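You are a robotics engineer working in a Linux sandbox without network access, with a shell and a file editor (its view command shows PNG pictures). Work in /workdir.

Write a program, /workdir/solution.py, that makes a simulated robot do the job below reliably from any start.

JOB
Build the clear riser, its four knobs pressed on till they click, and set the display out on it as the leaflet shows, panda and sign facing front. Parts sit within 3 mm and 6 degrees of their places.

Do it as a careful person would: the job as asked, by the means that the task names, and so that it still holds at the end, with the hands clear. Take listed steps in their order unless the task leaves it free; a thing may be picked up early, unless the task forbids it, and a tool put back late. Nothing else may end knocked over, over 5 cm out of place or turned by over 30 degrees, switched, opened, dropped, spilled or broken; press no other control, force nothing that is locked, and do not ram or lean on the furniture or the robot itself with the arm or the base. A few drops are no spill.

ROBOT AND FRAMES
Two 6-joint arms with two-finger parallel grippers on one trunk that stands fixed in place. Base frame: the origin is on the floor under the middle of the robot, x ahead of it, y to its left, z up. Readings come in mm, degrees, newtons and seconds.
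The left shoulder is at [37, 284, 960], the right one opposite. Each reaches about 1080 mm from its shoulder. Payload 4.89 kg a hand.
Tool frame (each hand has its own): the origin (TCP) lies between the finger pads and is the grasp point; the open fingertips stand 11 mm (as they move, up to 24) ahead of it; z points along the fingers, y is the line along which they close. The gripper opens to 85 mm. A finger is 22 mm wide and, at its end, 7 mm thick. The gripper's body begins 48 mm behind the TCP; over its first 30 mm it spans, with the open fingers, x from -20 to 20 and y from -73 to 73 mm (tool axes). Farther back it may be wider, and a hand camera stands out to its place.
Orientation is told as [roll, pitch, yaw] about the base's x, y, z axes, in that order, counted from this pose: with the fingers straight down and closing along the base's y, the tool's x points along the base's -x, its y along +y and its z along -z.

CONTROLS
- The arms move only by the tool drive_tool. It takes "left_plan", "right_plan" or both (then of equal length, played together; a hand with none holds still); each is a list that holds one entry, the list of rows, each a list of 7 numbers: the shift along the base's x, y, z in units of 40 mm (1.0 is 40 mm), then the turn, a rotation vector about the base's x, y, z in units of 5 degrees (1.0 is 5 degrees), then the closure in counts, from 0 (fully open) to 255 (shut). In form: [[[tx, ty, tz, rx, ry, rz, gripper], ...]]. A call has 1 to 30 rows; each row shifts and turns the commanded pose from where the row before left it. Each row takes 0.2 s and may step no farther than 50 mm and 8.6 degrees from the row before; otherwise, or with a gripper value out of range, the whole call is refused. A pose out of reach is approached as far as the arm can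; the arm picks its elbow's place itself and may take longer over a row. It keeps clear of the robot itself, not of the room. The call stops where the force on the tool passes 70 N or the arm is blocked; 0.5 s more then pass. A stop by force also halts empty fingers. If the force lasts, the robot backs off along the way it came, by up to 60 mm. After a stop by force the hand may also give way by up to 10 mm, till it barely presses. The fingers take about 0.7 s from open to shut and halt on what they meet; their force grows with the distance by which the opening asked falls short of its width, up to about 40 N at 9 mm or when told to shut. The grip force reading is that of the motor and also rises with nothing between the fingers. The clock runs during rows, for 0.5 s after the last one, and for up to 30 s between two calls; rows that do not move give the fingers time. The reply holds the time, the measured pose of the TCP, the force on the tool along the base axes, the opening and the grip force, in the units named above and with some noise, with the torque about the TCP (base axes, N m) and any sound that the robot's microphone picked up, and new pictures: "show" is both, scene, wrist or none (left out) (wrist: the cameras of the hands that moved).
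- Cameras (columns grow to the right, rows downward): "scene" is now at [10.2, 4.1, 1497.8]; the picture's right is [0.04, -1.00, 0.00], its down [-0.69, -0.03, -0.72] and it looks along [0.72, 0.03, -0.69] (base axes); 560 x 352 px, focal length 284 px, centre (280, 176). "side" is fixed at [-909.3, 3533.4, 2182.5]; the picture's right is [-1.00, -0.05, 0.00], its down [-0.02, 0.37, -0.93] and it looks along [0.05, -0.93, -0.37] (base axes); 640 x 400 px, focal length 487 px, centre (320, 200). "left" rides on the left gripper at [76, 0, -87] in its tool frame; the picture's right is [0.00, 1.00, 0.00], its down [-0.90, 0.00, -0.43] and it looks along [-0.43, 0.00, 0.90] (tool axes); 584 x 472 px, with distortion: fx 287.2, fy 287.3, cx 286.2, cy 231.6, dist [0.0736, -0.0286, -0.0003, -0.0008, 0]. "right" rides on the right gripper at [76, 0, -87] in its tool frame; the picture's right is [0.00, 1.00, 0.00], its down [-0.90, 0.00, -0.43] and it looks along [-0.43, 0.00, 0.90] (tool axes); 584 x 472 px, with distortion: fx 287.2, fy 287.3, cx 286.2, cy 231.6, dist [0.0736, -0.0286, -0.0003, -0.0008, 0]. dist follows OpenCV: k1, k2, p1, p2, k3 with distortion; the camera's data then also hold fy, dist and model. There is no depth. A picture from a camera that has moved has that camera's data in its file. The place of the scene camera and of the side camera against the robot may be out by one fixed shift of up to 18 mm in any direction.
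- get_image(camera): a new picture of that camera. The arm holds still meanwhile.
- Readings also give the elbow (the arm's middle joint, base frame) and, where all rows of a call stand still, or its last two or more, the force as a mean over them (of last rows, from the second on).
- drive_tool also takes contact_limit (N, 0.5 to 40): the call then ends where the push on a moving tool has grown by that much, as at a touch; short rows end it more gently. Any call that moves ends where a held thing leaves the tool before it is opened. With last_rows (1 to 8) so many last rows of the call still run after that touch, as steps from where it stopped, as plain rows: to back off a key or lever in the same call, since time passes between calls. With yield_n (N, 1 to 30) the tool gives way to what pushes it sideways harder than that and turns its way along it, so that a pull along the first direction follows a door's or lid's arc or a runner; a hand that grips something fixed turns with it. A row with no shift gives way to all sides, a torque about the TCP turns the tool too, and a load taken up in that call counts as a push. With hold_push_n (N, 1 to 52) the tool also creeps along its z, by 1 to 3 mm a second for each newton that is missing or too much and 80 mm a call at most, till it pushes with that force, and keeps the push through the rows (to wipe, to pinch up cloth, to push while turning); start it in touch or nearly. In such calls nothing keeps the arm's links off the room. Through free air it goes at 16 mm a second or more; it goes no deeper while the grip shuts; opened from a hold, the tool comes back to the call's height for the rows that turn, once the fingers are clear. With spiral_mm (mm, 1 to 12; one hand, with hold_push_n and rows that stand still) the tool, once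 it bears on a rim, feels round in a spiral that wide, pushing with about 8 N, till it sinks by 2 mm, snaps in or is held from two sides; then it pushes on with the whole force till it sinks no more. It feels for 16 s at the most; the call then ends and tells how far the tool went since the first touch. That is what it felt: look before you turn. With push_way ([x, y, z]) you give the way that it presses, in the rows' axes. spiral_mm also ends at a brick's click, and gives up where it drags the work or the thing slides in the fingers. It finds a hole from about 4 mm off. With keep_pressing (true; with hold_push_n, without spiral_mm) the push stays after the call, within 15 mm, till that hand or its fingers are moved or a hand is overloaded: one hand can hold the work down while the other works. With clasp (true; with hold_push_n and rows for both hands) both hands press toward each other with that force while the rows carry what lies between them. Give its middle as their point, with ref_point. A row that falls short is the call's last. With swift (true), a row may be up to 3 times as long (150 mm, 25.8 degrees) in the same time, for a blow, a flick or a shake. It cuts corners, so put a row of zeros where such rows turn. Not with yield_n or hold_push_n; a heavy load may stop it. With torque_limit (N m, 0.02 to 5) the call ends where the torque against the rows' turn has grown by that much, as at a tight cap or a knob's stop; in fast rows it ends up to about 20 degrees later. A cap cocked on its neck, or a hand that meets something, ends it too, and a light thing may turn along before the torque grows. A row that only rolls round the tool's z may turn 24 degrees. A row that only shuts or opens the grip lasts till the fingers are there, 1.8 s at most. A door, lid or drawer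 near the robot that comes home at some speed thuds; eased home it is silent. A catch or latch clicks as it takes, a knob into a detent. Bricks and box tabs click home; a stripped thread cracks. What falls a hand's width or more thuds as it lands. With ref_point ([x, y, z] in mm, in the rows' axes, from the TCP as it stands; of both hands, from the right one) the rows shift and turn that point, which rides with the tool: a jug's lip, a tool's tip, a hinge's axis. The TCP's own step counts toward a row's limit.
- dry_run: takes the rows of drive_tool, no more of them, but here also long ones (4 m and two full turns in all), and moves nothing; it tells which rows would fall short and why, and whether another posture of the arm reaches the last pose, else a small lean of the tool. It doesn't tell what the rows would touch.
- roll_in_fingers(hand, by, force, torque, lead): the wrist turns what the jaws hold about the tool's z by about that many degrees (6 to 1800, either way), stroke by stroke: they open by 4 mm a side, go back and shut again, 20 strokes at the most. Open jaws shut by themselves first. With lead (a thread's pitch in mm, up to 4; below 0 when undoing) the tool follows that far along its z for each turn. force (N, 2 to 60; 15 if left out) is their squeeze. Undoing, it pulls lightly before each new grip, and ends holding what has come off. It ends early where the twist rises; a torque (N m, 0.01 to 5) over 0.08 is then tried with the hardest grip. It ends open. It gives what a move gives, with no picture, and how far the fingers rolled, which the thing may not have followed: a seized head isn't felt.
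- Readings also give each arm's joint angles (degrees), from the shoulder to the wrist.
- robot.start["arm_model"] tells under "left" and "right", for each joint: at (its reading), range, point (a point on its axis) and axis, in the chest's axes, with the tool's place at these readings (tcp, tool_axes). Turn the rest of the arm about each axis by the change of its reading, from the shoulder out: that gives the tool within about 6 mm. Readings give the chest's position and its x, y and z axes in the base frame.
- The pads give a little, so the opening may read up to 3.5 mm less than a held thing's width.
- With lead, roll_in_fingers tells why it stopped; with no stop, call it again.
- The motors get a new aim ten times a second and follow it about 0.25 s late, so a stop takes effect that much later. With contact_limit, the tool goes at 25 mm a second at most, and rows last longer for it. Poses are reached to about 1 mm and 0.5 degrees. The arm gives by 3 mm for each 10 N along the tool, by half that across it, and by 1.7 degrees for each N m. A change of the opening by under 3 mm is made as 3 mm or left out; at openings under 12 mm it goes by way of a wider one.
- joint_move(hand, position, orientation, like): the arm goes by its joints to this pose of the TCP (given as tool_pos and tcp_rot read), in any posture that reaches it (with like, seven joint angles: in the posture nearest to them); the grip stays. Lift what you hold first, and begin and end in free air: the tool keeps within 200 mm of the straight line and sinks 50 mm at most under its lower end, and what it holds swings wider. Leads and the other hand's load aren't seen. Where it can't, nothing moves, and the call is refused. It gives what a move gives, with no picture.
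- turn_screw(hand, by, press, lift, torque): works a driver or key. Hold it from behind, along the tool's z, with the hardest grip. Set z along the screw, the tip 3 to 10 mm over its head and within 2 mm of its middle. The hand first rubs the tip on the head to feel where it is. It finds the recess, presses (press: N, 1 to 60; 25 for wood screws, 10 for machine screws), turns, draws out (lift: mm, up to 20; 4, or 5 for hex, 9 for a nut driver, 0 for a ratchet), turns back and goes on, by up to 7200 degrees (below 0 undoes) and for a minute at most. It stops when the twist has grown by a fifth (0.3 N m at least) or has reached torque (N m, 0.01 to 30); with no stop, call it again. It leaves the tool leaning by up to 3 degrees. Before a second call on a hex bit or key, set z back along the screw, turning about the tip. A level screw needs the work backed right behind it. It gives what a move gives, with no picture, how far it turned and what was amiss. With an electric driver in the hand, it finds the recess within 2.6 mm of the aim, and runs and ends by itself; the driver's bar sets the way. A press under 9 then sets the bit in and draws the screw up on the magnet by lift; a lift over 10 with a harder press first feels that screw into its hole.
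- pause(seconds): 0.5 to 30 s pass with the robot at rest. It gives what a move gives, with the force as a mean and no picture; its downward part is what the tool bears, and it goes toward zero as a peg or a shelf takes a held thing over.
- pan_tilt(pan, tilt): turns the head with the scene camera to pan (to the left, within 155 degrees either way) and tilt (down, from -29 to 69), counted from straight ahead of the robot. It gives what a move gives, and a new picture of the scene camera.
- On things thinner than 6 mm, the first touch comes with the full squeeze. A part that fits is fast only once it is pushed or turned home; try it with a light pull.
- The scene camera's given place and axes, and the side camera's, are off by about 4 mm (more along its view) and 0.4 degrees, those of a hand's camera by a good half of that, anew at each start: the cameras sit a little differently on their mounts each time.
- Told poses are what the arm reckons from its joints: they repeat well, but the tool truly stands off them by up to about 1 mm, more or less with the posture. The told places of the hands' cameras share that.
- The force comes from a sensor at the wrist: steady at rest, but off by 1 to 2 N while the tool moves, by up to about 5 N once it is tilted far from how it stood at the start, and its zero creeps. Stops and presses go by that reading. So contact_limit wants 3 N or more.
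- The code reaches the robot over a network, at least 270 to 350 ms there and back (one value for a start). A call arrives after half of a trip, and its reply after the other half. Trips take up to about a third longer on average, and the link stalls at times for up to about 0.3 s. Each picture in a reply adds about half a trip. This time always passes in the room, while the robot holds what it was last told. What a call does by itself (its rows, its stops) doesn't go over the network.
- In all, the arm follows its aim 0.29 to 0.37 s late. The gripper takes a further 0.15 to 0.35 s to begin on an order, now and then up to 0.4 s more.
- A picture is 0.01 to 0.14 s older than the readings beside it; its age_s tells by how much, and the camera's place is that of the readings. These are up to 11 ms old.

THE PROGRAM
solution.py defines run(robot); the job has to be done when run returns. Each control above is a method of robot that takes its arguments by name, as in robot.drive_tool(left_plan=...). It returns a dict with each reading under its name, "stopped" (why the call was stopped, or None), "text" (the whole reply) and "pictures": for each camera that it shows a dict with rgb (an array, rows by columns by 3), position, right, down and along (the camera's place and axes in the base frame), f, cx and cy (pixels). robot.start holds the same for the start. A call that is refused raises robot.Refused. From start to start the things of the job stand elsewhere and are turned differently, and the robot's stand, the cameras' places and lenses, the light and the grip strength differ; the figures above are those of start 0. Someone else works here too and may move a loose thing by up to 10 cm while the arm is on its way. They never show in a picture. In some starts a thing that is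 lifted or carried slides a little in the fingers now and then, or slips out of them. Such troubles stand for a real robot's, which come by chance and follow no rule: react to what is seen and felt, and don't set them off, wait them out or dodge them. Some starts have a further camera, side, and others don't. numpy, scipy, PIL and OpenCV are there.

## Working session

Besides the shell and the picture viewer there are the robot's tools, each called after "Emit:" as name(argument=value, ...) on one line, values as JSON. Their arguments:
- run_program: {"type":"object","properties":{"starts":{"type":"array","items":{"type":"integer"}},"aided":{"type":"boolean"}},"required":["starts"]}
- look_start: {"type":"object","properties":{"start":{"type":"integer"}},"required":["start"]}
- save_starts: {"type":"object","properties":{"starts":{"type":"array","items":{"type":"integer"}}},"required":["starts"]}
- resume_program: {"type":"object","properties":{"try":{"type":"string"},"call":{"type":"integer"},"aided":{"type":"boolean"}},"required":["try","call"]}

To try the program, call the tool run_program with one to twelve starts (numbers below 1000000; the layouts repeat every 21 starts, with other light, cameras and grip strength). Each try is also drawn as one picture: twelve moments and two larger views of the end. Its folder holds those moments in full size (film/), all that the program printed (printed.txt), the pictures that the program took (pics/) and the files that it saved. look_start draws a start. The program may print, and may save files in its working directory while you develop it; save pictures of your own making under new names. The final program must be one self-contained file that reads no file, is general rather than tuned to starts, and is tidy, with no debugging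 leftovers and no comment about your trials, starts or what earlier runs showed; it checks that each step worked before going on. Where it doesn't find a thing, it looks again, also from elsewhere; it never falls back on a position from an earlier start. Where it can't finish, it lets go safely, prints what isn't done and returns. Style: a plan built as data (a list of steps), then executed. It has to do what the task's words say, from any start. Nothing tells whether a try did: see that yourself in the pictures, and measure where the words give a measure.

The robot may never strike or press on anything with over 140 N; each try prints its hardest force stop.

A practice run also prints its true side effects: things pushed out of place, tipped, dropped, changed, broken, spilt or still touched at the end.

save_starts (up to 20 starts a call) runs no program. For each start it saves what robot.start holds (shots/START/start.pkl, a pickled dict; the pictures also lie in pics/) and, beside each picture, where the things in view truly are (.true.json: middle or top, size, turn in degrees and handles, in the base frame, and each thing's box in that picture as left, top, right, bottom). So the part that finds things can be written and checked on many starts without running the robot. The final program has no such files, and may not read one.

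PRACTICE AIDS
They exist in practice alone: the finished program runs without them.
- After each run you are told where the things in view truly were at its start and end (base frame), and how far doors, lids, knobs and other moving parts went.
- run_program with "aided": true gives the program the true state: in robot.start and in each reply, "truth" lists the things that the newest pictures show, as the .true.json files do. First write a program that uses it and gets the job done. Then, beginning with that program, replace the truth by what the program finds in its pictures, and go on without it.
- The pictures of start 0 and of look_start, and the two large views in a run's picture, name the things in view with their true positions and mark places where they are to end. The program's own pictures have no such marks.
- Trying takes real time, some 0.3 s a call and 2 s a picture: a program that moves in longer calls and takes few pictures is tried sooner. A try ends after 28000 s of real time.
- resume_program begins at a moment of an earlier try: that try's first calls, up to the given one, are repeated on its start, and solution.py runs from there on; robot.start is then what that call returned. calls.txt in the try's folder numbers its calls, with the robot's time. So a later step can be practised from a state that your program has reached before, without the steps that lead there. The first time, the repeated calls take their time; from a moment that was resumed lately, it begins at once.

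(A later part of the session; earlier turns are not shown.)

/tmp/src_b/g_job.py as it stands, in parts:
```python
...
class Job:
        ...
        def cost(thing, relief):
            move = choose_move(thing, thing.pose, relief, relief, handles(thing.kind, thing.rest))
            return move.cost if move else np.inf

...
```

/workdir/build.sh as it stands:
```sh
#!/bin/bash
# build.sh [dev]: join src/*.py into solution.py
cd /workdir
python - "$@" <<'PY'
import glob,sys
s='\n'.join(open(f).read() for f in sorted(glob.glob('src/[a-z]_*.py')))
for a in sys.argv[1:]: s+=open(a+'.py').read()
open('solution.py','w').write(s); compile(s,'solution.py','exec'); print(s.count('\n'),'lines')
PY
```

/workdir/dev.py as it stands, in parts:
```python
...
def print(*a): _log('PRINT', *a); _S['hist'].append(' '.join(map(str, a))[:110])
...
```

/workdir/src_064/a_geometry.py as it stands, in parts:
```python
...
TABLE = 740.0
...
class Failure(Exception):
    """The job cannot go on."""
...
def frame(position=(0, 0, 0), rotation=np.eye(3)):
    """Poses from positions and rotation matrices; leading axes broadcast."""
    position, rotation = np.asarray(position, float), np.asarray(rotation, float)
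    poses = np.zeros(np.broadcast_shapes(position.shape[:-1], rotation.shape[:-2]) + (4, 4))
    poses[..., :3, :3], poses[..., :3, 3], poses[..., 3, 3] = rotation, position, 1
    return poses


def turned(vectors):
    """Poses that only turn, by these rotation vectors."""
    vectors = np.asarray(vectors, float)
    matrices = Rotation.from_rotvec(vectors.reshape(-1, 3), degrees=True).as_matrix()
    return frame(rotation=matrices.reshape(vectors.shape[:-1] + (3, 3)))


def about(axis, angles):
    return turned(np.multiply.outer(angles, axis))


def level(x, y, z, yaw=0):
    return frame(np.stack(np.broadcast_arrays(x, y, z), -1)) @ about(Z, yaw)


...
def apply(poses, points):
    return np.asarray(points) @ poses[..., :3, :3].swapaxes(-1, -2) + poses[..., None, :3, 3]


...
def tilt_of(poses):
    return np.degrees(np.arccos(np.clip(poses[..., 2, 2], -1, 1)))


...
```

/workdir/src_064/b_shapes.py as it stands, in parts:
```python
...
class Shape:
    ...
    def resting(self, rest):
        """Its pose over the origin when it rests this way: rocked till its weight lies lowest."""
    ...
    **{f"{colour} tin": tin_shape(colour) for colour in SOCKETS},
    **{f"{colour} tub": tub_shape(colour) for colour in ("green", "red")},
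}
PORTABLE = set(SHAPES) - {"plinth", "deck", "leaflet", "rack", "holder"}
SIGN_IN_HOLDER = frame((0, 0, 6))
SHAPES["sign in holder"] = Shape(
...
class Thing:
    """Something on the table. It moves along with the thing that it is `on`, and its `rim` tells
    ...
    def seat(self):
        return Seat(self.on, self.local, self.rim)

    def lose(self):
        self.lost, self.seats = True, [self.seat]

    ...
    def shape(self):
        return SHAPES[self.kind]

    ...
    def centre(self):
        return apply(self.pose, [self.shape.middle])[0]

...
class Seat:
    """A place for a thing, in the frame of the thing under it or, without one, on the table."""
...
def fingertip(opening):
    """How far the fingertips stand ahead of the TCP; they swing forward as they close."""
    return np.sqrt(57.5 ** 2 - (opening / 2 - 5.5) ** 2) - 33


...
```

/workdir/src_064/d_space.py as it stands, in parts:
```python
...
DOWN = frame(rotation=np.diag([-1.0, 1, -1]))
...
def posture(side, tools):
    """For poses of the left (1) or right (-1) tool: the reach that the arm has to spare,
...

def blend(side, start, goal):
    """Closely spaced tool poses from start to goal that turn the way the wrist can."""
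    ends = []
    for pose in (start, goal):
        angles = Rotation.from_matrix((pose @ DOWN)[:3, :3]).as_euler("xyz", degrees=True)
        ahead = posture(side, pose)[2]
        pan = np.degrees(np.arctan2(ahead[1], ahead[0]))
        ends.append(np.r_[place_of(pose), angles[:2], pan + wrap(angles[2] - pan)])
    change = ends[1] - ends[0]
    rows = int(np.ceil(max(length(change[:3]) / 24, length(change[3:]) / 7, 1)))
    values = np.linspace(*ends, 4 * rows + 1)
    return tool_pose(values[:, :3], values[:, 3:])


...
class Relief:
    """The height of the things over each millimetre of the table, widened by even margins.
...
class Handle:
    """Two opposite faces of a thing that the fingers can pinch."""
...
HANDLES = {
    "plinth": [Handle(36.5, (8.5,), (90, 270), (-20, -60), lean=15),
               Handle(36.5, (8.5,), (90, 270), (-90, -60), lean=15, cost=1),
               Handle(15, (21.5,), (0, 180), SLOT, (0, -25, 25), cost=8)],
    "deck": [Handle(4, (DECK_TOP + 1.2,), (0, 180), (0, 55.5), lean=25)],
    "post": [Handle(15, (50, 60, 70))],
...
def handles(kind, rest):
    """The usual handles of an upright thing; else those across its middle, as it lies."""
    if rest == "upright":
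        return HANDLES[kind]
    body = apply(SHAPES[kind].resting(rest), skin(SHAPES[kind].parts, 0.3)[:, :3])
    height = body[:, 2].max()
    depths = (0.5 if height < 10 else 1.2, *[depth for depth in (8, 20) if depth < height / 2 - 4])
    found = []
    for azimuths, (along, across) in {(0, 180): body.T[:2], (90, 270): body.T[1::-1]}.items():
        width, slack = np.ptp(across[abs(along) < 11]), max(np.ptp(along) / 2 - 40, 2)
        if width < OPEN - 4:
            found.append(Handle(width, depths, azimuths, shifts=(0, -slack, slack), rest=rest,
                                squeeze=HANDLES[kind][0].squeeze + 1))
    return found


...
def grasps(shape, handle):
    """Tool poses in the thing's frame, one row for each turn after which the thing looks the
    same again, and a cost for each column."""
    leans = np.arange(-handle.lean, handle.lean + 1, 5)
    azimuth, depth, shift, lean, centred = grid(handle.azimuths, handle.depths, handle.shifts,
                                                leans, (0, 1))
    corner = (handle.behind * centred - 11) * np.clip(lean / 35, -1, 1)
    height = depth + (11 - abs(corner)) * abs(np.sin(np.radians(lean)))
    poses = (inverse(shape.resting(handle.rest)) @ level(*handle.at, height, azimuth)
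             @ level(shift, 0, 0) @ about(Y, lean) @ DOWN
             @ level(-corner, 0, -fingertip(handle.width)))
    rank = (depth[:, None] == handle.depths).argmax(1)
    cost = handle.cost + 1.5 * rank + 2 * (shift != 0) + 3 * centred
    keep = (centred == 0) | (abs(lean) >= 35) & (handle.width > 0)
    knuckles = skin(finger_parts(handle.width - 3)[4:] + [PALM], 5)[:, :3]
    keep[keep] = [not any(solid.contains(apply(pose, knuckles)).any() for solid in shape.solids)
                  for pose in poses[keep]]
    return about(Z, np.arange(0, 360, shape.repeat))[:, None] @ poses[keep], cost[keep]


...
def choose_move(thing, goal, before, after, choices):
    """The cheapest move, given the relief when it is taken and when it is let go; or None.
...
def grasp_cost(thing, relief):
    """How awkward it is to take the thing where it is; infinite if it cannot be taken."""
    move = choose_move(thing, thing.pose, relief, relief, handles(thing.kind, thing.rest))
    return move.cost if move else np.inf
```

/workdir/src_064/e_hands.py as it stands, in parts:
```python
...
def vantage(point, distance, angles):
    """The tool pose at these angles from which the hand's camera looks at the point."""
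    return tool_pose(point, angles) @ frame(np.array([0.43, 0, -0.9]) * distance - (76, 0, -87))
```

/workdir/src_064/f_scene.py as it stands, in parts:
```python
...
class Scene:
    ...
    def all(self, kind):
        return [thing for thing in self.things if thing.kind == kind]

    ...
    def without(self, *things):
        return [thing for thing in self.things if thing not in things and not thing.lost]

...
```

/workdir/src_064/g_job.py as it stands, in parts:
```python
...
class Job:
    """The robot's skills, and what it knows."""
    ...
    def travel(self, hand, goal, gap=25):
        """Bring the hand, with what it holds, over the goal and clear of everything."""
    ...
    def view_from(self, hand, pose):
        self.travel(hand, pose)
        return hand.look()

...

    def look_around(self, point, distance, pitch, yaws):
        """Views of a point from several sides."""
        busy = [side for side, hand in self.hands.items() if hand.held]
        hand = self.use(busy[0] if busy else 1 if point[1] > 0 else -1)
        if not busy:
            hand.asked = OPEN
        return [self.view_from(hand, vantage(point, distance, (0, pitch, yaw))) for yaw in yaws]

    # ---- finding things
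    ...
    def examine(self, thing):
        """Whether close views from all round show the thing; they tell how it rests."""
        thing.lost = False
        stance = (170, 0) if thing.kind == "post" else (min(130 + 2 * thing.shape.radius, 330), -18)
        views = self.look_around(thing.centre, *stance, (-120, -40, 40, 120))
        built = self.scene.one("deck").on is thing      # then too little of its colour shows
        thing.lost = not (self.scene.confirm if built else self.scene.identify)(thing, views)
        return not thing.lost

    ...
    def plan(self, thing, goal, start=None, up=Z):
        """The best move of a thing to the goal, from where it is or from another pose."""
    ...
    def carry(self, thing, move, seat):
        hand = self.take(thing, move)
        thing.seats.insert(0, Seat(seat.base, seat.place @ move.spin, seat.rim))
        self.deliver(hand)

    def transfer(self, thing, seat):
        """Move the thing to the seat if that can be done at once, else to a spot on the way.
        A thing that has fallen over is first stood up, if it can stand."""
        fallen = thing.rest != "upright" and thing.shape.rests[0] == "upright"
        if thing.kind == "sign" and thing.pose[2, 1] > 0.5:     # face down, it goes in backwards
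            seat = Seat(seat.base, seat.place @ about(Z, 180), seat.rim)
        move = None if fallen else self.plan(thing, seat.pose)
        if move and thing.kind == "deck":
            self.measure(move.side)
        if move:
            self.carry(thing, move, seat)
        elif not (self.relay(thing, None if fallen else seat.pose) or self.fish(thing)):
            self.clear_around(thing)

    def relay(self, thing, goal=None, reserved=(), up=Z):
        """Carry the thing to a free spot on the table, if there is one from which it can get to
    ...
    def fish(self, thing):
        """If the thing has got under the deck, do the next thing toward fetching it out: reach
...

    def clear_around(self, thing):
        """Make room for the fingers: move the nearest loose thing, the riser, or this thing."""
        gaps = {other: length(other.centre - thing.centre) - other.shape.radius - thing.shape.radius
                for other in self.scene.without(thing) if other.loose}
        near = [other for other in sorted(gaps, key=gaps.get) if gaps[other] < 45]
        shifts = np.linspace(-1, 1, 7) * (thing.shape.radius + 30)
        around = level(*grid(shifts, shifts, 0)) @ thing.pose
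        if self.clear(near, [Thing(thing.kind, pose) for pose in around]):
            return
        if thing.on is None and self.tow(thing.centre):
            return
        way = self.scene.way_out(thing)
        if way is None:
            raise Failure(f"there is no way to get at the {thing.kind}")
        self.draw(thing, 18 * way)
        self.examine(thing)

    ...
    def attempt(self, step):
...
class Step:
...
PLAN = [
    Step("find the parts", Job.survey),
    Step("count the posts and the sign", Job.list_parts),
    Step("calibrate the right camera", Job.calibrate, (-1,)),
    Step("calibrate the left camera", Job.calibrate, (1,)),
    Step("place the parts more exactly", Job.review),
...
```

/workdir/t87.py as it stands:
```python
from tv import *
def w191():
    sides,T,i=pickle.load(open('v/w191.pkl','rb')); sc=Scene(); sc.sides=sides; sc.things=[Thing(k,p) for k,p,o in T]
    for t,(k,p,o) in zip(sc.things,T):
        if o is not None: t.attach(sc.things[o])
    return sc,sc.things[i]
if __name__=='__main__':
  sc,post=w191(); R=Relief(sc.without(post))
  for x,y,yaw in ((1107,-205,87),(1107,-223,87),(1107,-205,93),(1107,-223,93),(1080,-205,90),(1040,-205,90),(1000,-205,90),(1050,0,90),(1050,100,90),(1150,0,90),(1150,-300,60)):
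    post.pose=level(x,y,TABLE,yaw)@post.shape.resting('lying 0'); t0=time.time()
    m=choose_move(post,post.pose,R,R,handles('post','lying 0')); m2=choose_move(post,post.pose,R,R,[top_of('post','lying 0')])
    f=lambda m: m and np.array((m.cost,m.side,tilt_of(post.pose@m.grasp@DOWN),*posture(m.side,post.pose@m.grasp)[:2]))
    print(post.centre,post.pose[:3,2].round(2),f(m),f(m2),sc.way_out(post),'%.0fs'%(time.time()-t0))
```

```bash
cd /workdir && sed -n 36,126p src/a_geometry.py | grep -n "def " ; python - <<'E'
def sub(p,old,new):
    p=[f for f in __import__('glob').glob(f'src/{p}_*.py')][0]; s=open(p).read(); assert s.count(old)==1,(p,old,s.count(old)); open(p,'w').write(s.replace(old,new))
# touches use the one true top
sub('d','''    return about(Z, np.arange(0, 360, shape.repeat))[:, None] @ poses[keep], cost[keep]
''','''    repeat = shape.repeat if handle.width or handle.rest == "upright" else 360    # it has one top
    return about(Z, np.arange(0, 360, repeat))[:, None] @ poses[keep], cost[keep]
''')
# lying truffle
sub('d','''    height = body[:, 2].max()
    depths = (0.5''','''    height, usual = body[:, 2].max(), HANDLES[kind][0]
    depths = (0.5''')
sub('d','''                                squeeze=HANDLES[kind][0].squeeze + 1))
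''','''                                squeeze=usual.squeeze + 1, behind=usual.behind,
                                hover=0.65 * (11 - usual.behind)))
''')
sub('d','''       for colour in ("green", "red")},
}
''','''       for colour in ("green", "red")},
}
RAKE = Handle(0, (2.5,), (90, 270), rest="lying 0")     # shut fingertips along a lying post
''')
sub('d','''def blend(side, start, goal):''','''def leaned(side, tool, point, most):
    """The pose, leaned about the point by up to `most` where the arm would not get there."""
    leans = np.outer(np.linspace(0, most, 8), np.cross(posture(side, tool)[2], Z))
    tools = frame(point) @ turned(leans) @ frame(-point) @ tool
    return tools[np.sum(posture(side, tools[:-1])[0] < 4)]


def blend(side, start, goal):''')
sub('g','''    def look_around(self, point, distance, pitch, yaws):''','''    def look_around(self, point, distance, pitch, yaws, lean=0):''')
sub('g','''        return [self.view_from(hand, vantage(point, distance, (0, pitch, yaw))) for yaw in yaws]
''','''        poses = [vantage(point, distance, (0, pitch, yaw)) for yaw in yaws]
        return [self.view_from(hand, leaned(hand.side, pose, point, lean)) for pose in poses]
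''')
sub('g','''        thing.lost = False
        stance = (170, 0) if thing.kind == "post" else (min(130 + 2 * thing.shape.radius, 330), -18)
        views = self.look_around(thing.centre, *stance, (-120, -40, 40, 120))
''','''        thing.lost, yaws = False, (-120, -40, 40, 120)
        if thing.kind == "post":
            views = self.look_around(thing.centre, 170, 0, yaws, lean=28)
        else:
            distance = min(130 + 2 * thing.shape.radius, 330)
            views = self.look_around(thing.centre, distance, -18, yaws)
''')
sub('g','''        elif not (self.relay(thing, None if fallen else seat.pose) or self.fish(thing)):
            self.clear_around(thing)
''','''        elif not (self.relay(thing, None if fallen else seat.pose)
                  or self.fish(thing) or self.rake(thing)):
            self.clear_around(thing)
''')
sub('g','''    def clear_around(self, thing):''','''    def rake(self, thing):
        """If the thing is a post that has rolled beyond reach, set the shut fingertips down behind
        it and draw it nearer. Tells whether that was done."""
        if thing.kind != "post" or thing.on:
            return False
        relief, (x, y, _) = Relief(self.scene.without(thing)), thing.pose[:3, 2]
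        spot = level(*thing.centre[:2], TABLE, np.degrees(np.arctan2(y, x)) % 180)
        poses = spot @ level(0, np.arange(-20, 200, 10), 0) @ thing.shape.resting(RAKE.rest)
        room = np.minimum.accumulate(relief.room(apply(poses[2:], thing.shape.points)).min(-1))
        costs = [grasp_cost(Thing("post", pose), relief) + index / 3
                 for index, pose in enumerate(poses[2:][room > 8])]
        if not np.isfinite(costs[1:]).any():
            return False
        near = 3 + np.argmin(costs[1:])
        move = choose_move(Thing("post", poses[0]), poses[near - 1], relief, relief, [RAKE])
        if move is None:
            return False
        hand = self.use(move.side)
        hand.asked = 0
        self.travel(hand, poses[0] @ move.grasp)
        if hand.lower(poses[0] @ move.grasp, 16) < 4:
            hand.play(hand.rows([poses[near - 1] @ move.grasp], 2), contact_limit=8)
            thing.pose = poses[near]
        self.travel(hand, hand.tool)
        thing.lose()                        # it may have rolled on
        return True

    def clear_around(self, thing):''')
E
cat > x23.py <<'E'

def _extra(job, robot):
    _S['budget'] = 220
    try:
        job.attempt(next(s for s in PLAN if s.title == _ST['step']))
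    except Failure as f: print('Stopped', f)
    return True
E
cat > t91.py <<'E'
from t87 import *
sc,post=w191(); j=Job.__new__(Job); j.scene=sc
class H:
    tool=frame()
    def lower(s,T,*a):
        tip=apply(T,[(-11,0,fingertip(0)),(11,0,fingertip(0))]); print('  tips',*(tip-post.centre),'lean %.0f'%tilt_of(T@DOWN),np.array(posture(s.side,T)[:2]),end=''); return 0
    def rows(s,*a): pass
    def play(s,*a,**k): pass
def use(side): h=H(); h.side=side; return h
j.use=use; j.travel=lambda *a: None
for x,y,yaw in ((1062,-207,96),(1062,-207,-84),(1107,-223,87),(1000,-205,90),(1050,0,90),(1050,100,90),(1000,0,90),(1150,-300,60),(1100,-300,110),(1130,-400,90)):
    post.pose=level(x,y,TABLE,yaw)@post.shape.resting('lying 0'); post.lost=False; t0=time.time(); print((x,y,yaw),end='')
    c=post.centre; s=1 if y>0 else -1
    print('',j.rake(post),post.centre,'%.0fs'%(time.time()-t0))
    for yw in (-120,-40,40,120):
        T=leaned(s,vantage(c,170,(0,0,yw)),c,28); print('   lean %.0f'%tilt_of(T@DOWN),np.array(posture(s,T)[:2]).round(),end='')
    print()
E
python t91.py
```

```text
1:def length(vectors):
5:def frame(position=(0, 0, 0), rotation=np.eye(3)):
13:def turned(vectors):
20:def about(axis, angles):
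24:def level(x, y, z, yaw=0):
28:def raised(poses, height):
32:def nudged(pose, change, pivot=(0, 0, 0)):
37:def apply(poses, points):
41:def place_of(poses):
45:def yaw_of(poses):
49:def tilt_of(poses):
53:def angle_between(first, second):
58:def close(first, second, limit):
63:def wrap(angles):
67:def grid(*axes):
72:def outline(half_x, half_y, corner):
79:def spread_over(spans, spacing):
87:def trace(corners, spacing):
(1062, -207, 96)  tips [37.8  4.   7.6] [19.9  2.1 -5. ] lean 35 [ 5.9 -1.4] True [ 942.7 -219.5  747.5] 1s
   lean 24 [ 19. 124.]   lean 24 [16. 44.]   lean 24 [ 15. -35.]   lean 24 [  18. -115.]
(1062, -207, -84)  tips [37.8  4.   7.6] [19.9  2.1 -5. ] lean 35 [ 5.9 -1.4] True [ 942.7 -219.5  747.5] 0s
   lean 24 [ 19. 124.]   lean 24 [16. 44.]   lean 24 [ 15. -35.]   lean 24 [  18. -115.]
(1107, -223, 87) False [1107.  -223.   747.5] 0s
   lean 28 [ -5. 123.]   lean 28 [-9. 43.]   lean 28 [ -9. -36.]   lean 28 [  -6. -116.]
(1000, -205, 90)  tips [36.2  0.   2.5] [15.6  0.  -5. ] lean 20 [20.2  4.9] True [ 940.  -205.   747.5] 0s
   lean 12 [ 23. 125.]   lean 12 [19. 45.]   lean 12 [ 18. -35.]   lean 12 [  22. -115.]
(1050, 0, 90) False [1050.     0.   747.5] 0s
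   lean 28 [-15. 136.]   lean 28 [-18.  56.]   lean 28 [-20. -24.]   lean 28 [ -17. -104.]
(1050, 100, 90) False [1050.   100.   747.5] 0s
   lean 28 [  19. -109.]   lean 28 [ 16. -29.]   lean 28 [17. 50.]   lean 28 [ 20. 130.]
(1000, 0, 90)  tips [20. -0. -5.] [35.6 -0.  10.6] lean 45 [   9.5 -165.9] True [930.    0.  747.5] 0s
   lean 24 [ 15. 136.]   lean 24 [11. 56.]   lean 24 [ 10. -23.]   lean 24 [  13. -103.]
(1150, -300, 60) False [1150.  -300.   747.5] 0s
   lean 28 [-37. 119.]   lean 28 [-40.  39.]   lean 28 [-41. -41.]   lean 28 [ -38. -121.]
(1100, -300, 110)  tips [18.8  6.8 -5. ] [33.4 12.2 10.6] lean 45 [  4.6 162.2] True [ 959.  -351.3  747.5] 0s
   lean 28 [ 13. 119.]   lean 28 [10. 39.]   lean 28 [  9. -41.]   lean 28 [  13. -121.]
(1130, -400, 90) False [1130.  -400.   747.5] 0s
   lean 28 [-11. 114.]   lean 28 [-14.  34.]   lean 28 [-14. -46.]   lean 28 [ -11. -126.]
```

```bash
cd /workdir && python rs.py fake191 1 x23
```

```text
2377 lines
resume at call 100 stand post 2 in the plinth
```

Emit:
resume_program(try="064_start191", call=100, aided=true)

```text
start 191: the program ran to its end; ended at 420 s after 51 calls; force stops 0; side effects: none; picture: runs/065_start191/film.png
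truly, at the start (base frame, mm): riser plinth middle [886.0, -51.0, 756.0], turned -95.0 degrees; riser post middle [924.0, 331.0, 801.0], turned -86.0 degrees; riser post middle [927.0, 283.0, 801.0], turned -86.0 degrees; riser post middle [930.0, 235.0, 801.0], turned -86.0 degrees; riser post middle [933.0, 187.0, 801.0], turned -86.0 degrees; clear riser deck middle [684.0, -63.0, 755.0], turned -95.0 degrees; small cocoa tub middle [868.0, -457.0, 784.0], turned 138.0 degrees; small cocoa tub middle [1133.0, -289.0, 784.0], turned 85.0 degrees; panda ornament middle [822.0, -323.0, 780.0], turned 153.0 degrees; oblong sweet dish middle [1026.0, -314.0, 750.0], turned 87.0 degrees; foil truffle middle [662.0, -339.0, 750.0], turned 154.0 degrees; foil truffle middle [755.0, -348.0, 750.0], turned -39.0 degrees; roast sample tin middle [681.0, 217.0, 771.0], turned -125.0 degrees; roast sample tin middle [940.0, 420.0, 771.0], turned 119.0 degrees; roast sample tin middle [774.0, 209.0, 771.0], turned 160.0 degrees; cocoa sign middle [716.0, -433.0, 776.0], turned -103.0 degrees
truly, at the end (base frame, mm): riser plinth middle [806.0, -53.0, 756.0], turned -90.0 degrees; riser post middle [924.0, 331.0, 801.0], turned -86.0 degrees; riser post middle [927.0, 283.0, 801.0], turned -86.0 degrees; riser post middle [878.0, -216.0, 803.0], turned 177.0 degrees; riser post middle [881.0, 110.0, 803.0], turned -90.0 degrees; clear riser deck middle [622.0, -63.0, 755.0], turned -90.0 degrees; small cocoa tub middle [868.0, -457.0, 784.0], turned 138.0 degrees; small cocoa tub middle [1133.0, -289.0, 784.0], turned 85.0 degrees; panda ornament middle [822.0, -323.0, 780.0], turned 153.0 degrees; oblong sweet dish middle [1026.0, -314.0, 750.0], turned 87.0 degrees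; foil truffle middle [662.0, -339.0, 750.0], turned 154.0 degrees; foil truffle middle [755.0, -348.0, 750.0], turned -39.0 degrees; roast sample tin middle [681.0, 217.0, 771.0], turned -125.0 degrees; roast sample tin middle [940.0, 420.0, 771.0], turned 119.0 degrees; roast sample tin middle [774.0, 209.0, 771.0], turned 160.0 degrees; cocoa sign middle [716.0, -433.0, 776.0], turned -103.0 degrees
-1 setbacks; []
```

```bash
cd /workdir && grep -v "look p" runs/065_start191/log.txt | cut -c1-210
```

```text
 274.4 STEP stand post 2 in the plinth call 1
 276.2   #2 r 4 d [0.  0.  4.7] g 1  -> [850.8, -252.2, 910.1] F [-0.7, 0.2, -0.1] w 85.1 0.0 
 281.2   #3 r 20 d [-12.8 109.9  33.4] g 0  -> [838.1, -141.4, 942.7] F [0.1, 0.2, -0.3] w 85.1 0.1 
 285.1   #5 r 12 d [-42.1 -73.6   0.8] g 0  -> [795.9, -214.9, 944.4] F [0.3, 0.9, -0.2] w 85.1 0.1 
 288.9   #7 r 12 d [ 42.1 -72.8  -0.9] g 0  -> [838.1, -288.0, 943.4] F [-0.7, 1.0, -0.4] w 85.1 0.1 
 288.9   discover post True lying 0 like 0.86 [1051.1 -151.7  747.5] -81.9 err [-4.8  0.2 -0.5] yaw 0.0 tilt 90.0/90 0.8s
 297.1   #9 r 30 d [ 197.2   76.  -134.4] g 0  -> [1035.1, -212.5, 808.8] F [-0.5, 0.7, 0.0] w 85.1 0.0 
 301.8   #11 r 16 d [-0.7  0.8 -0.2] g 0  -> [1034.7, -211.6, 808.8] F [-0.4, 0.5, -0.3] w 85.1 0.1 
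 306.5   #13 r 16 d [-0.3  3.6 -0. ] g 0  -> [1034.7, -208.1, 808.7] F [-0.3, 0.5, 0.1] w 85.1 0.1 
 311.1   #15 r 16 d [-3.6  0.7 -1.4] g 0  -> [1030.8, -207.2, 807.4] F [-0.6, 0.5, 0.1] w 85.1 0.1 
 311.1   identify post True lying 0 [1058.3 -151.9  747.5] -81.9 err [-1.6 -0.4 -0.5] yaw 0.0 tilt 90.0/90 0.8s
 323.7   #17 r 22 d [46.7 -0.2 -0.7] g 255  -> [1078.1, -207.6, 806.4] F [-0.7, 0.8, -0.4] w 0.0 22.1 
 325.0   #18 r 2 d [-0.6  0.2  0. ] g 255  -> [1077.1, -206.5, 806.8] F [-0.2, 0.7, 0.1] w 0.0 22.2 
 329.2   #19 r 16 d [  0.4  -0.9 -38.1] g 255 {'contact_limit': 4} -> [1077.8, -207.8, 768.0] F [-0.7, 0.9, -0.1] w 0.0 22.7 
 336.2   #20 r 30 d [-59.1  -4.1   0.3] g 255 {'contact_limit': 8} -> [1017.6, -211.0, 767.5] F [-0.2, 0.5, 0.5] w 0.0 21.6 
 343.1   #21 r 30 d [-59.1  -4.1   0.3] g 255 {'contact_limit': 8} -> [957.8, -213.4, 768.2] F [-0.2, 1.0, 0.1] w 0.0 22.2 
 345.4   #22 r 6 d [-11.8  -0.8   0.1] g 255 {'contact_limit': 8} -> [945.7, -214.2, 768.1] F [-0.2, 0.7, -0.3] w 0.0 21.5 
 347.2   #23 r 4 d [ 0.  0. 38.] g 255  -> [945.9, -214.5, 805.5] F [-0.6, 0.7, -0.3] w 0.0 21.6 
 349.6   #24 r 7 d [  0.    0.  104.5] g 255  -> [945.6, -214.2, 910.4] F [0.1, 0.4, 0.0] w 0.0 21.6 
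 354.5   #25 r 14 d [-44.8  69.8  33.1] g 0  -> [900.4, -145.5, 943.5] F [0.2, 0.6, -0.5] w 84.8 0.0 
 358.3   #27 r 12 d [-41.6 -71.6  -0. ] g 0  -> [859.5, -217.5, 943.6] F [-0.2, 0.3, -0.2] w 84.8 0.1 
 362.2   #29 r 12 d [ 41.3 -72.3  -0.1] g 0  -> [900.2, -289.0, 943.3] F [-0.5, 0.5, -0.2] w 84.8 0.0 
 362.2   discover post True lying 0 like 0.57 [ 935.9 -158.7  747.5] -88.1 err [-1.2 -0.3  0.5] yaw -0.0 tilt 90.0/90 0.7s
 370.3   #31 r 30 d [  36.1   71.1 -129.8] g 0  -> [937.1, -219.1, 813.2] F [-0.3, 0.6, -0.3] w 84.8 0.1 
 375.0   #33 r 16 d [2.9 1.9 0.3] g 0  -> [939.5, -216.7, 813.7] F [-0.2, 0.4, -0.7] w 84.8 0.1 
 379.6   #35 r 16 d [ 0.5  3.2 -0.2] g 0  -> [939.8, -213.1, 812.9] F [-0.1, 0.5, -0.4] w 84.8 0.0 
 384.3   #37 r 16 d [-3.5  0.3  0.6] g 0  -> [935.3, -213.3, 813.5] F [0.2, 0.4, -0.5] w 84.8 0.0 
 384.3   identify post True lying 0 [ 933.2 -158.6  747.5] -88.1 err [-1.2 -0.   0.5] yaw -0.0 tilt 90.0/90 1.0s
 384.3   plan post lying 0 [ 933.2 -158.6  747.5] -> [ 879.5 -216.   747. ] R c9.9 w15 o30 | lean 50 roll 71 spare 30 | lean 40 roll 72 spare 112 0.2s
 393.9   #39 r 30 d [-38.4  -7.9  -0. ] g 165  -> [897.2, -220.9, 815.4] F [-1.5, 1.2, -0.2] w 30.0 0.1 
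 395.6   #40 r 4 d [41.8 -5.5 -4.2] g 165  -> [939.4, -226.3, 810.1] F [-1.8, 1.1, -0.6] w 30.0 0.1 
 397.0   #41 r 2 d [-0.7 -0.4  0. ] g 165  -> [938.4, -226.3, 809.7] F [-1.9, 1.3, -0.9] w 30.0 0.2 
 399.9   #42 r 10 d [  0.3  -0.4 -44.3] g 165 {'contact_limit': 6} -> [938.4, -226.9, 765.4] F [-1.7, 1.4, -0.6] w 30.0 0.1 
 402.2   #43 r 4 d [0. 0. 0.] g 249  -> [938.4, -226.9, 765.4] F [-1.6, 1.4, -0.3] w 14.9 28.5 
 407.1   #44 r 19 d [-67.9  26.4  84.2] g 249  -> [871.6, -199.6, 849.9] F [0.7, 0.4, -0.6] w 14.9 29.2 
 407.1   confirm plinth True n 77 share 0.89 like 0.07 [805.3 -51.  740. ] -90.4 err [-0.8  2.   0. ] yaw -0.4 tilt 0.0/0
 409.2   #46 r 2 d [-2.8  0.6  0. ] g 249  -> [868.4, -199.8, 849.5] F [1.3, 0.5, -0.4] w 14.9 29.1 
 413.9   #47 r 19 d [  0.4   0.8 -36. ] g 249 {'contact_limit': 4} -> [868.7, -198.6, 814.3] F [0.5, 0.8, 0.0] w 14.9 28.8 
 416.1   #48 r 4 d [0. 0. 0.] g 189  -> [868.7, -198.6, 814.4] F [0.5, 0.6, 0.4] w 21.4 0.2 
 418.2   #49 r 5 d [ 0.   0.  96.6] g 189  -> [869.0, -198.5, 910.9] F [0.5, 0.6, -0.4] w 21.4 0.0 
 418.2   confirm plinth True n 170 share 0.82 like 0.23 [804.7 -51.3 740. ] -90.2 err [-1.4  1.7  0. ] yaw -0.2 tilt 0.0/0
 418.2   confirm post True n 129 share 0.78 like 0.05 [ 877.5 -214.4  747. ] -60.2 err [-0.5  1.6  0.6] yaw 0.0 tilt 0.0/0
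 418.2 END cpu 11 calls 50 pics 16
 418.2 PRINT GRADE BAD post far y0 t0; BAD post far y0 t0; BAD tin far y0 t0; BAD tin far y0 t0; BAD tin far y0 t0; knob unseen; knob unseen; knob unseen; knob unseen; BAD sign far y-13 t0; BAD deck far y0 t0; 
```

```bash
cd /workdir && cat > x24.py <<'E'

def _extra(job, robot):
    _S['budget'] = 330
    sc = job.scene
    for p in sc.all('post'):
        if p.lost: p.lost = False; p.pose = level(1058, -152, TABLE, 96) @ p.shape.resting('lying 0')
    try:
        for t, at in zip(sc.all('truffle'), ((940, -260, 80), (780, -560, 20), (650, -330, -110))):
            def lay(job):
                if t.rest != 'upright': return True
                for yaw in (0, 45, 90, 180):
                    seat = Seat(None, level(*at[:2], TABLE, at[2] + yaw) @ t.shape.resting('lying 0'))
                    m = job.plan(t, seat.pose)
                    if m: job.carry(t, m, seat); return True
                print('cannot lay'); return True
            def stand(job):
                if t.rest == 'upright': return True
                if not job.relay(t): raise Failure('no relay')
                return False
            job.attempt(Step('lay', lay)); job.attempt(Step('stand', stand))
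    except Failure as f: print('Stopped', f)
    return True
E
python rs.py fake191 1 x24
```

```text
2377 lines
resume at call 100 stand post 2 in the plinth
```

Emit:
resume_program(try="064_start191", call=100, aided=true)

```text
start 191: the program ran to its end; ended at 772 s after 177 calls; force stops 0; side effects: none; picture: runs/066_start191/film.png
truly, at the start (base frame, mm): riser plinth middle [886.0, -51.0, 756.0], turned -95.0 degrees; riser post middle [924.0, 331.0, 801.0], turned -86.0 degrees; riser post middle [927.0, 283.0, 801.0], turned -86.0 degrees; riser post middle [930.0, 235.0, 801.0], turned -86.0 degrees; riser post middle [933.0, 187.0, 801.0], turned -86.0 degrees; clear riser deck middle [684.0, -63.0, 755.0], turned -95.0 degrees; small cocoa tub middle [868.0, -457.0, 784.0], turned 138.0 degrees; small cocoa tub middle [1133.0, -289.0, 784.0], turned 85.0 degrees; panda ornament middle [822.0, -323.0, 780.0], turned 153.0 degrees; oblong sweet dish middle [1026.0, -314.0, 750.0], turned 87.0 degrees; foil truffle middle [662.0, -339.0, 750.0], turned 154.0 degrees; foil truffle middle [755.0, -348.0, 750.0], turned -39.0 degrees; roast sample tin middle [681.0, 217.0, 771.0], turned -125.0 degrees; roast sample tin middle [940.0, 420.0, 771.0], turned 119.0 degrees; roast sample tin middle [774.0, 209.0, 771.0], turned 160.0 degrees; cocoa sign middle [716.0, -433.0, 776.0], turned -103.0 degrees
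truly, at the end (base frame, mm): riser plinth middle [806.0, -53.0, 756.0], turned -90.0 degrees; riser post middle [924.0, 331.0, 801.0], turned -86.0 degrees; riser post middle [927.0, 283.0, 801.0], turned -86.0 degrees; riser post middle [1064.0, -208.0, 748.0], turned -176.0 degrees; riser post middle [881.0, 110.0, 803.0], turned -90.0 degrees; clear riser deck middle [622.0, -63.0, 755.0], turned -90.0 degrees; small cocoa tub middle [868.0, -457.0, 784.0], turned 138.0 degrees; small cocoa tub middle [1133.0, -289.0, 784.0], turned 85.0 degrees; panda ornament middle [822.0, -323.0, 780.0], turned 153.0 degrees; oblong sweet dish middle [1026.0, -314.0, 750.0], turned 87.0 degrees; foil truffle middle [651.0, -329.0, 750.0], turned 147.0 degrees; roast sample tin middle [681.0, 217.0, 771.0], turned -125.0 degrees; roast sample tin middle [940.0, 420.0, 771.0], turned 119.0 degrees; roast sample tin middle [774.0, 209.0, 771.0], turned 160.0 degrees; cocoa sign middle [716.0, -433.0, 776.0], turned -103.0 degrees; riser knob middle [854.0, 183.0, 749.0], turned -109.0 degrees
0 setbacks; ['stand: the fingers met something above the truffle; trying again']
```

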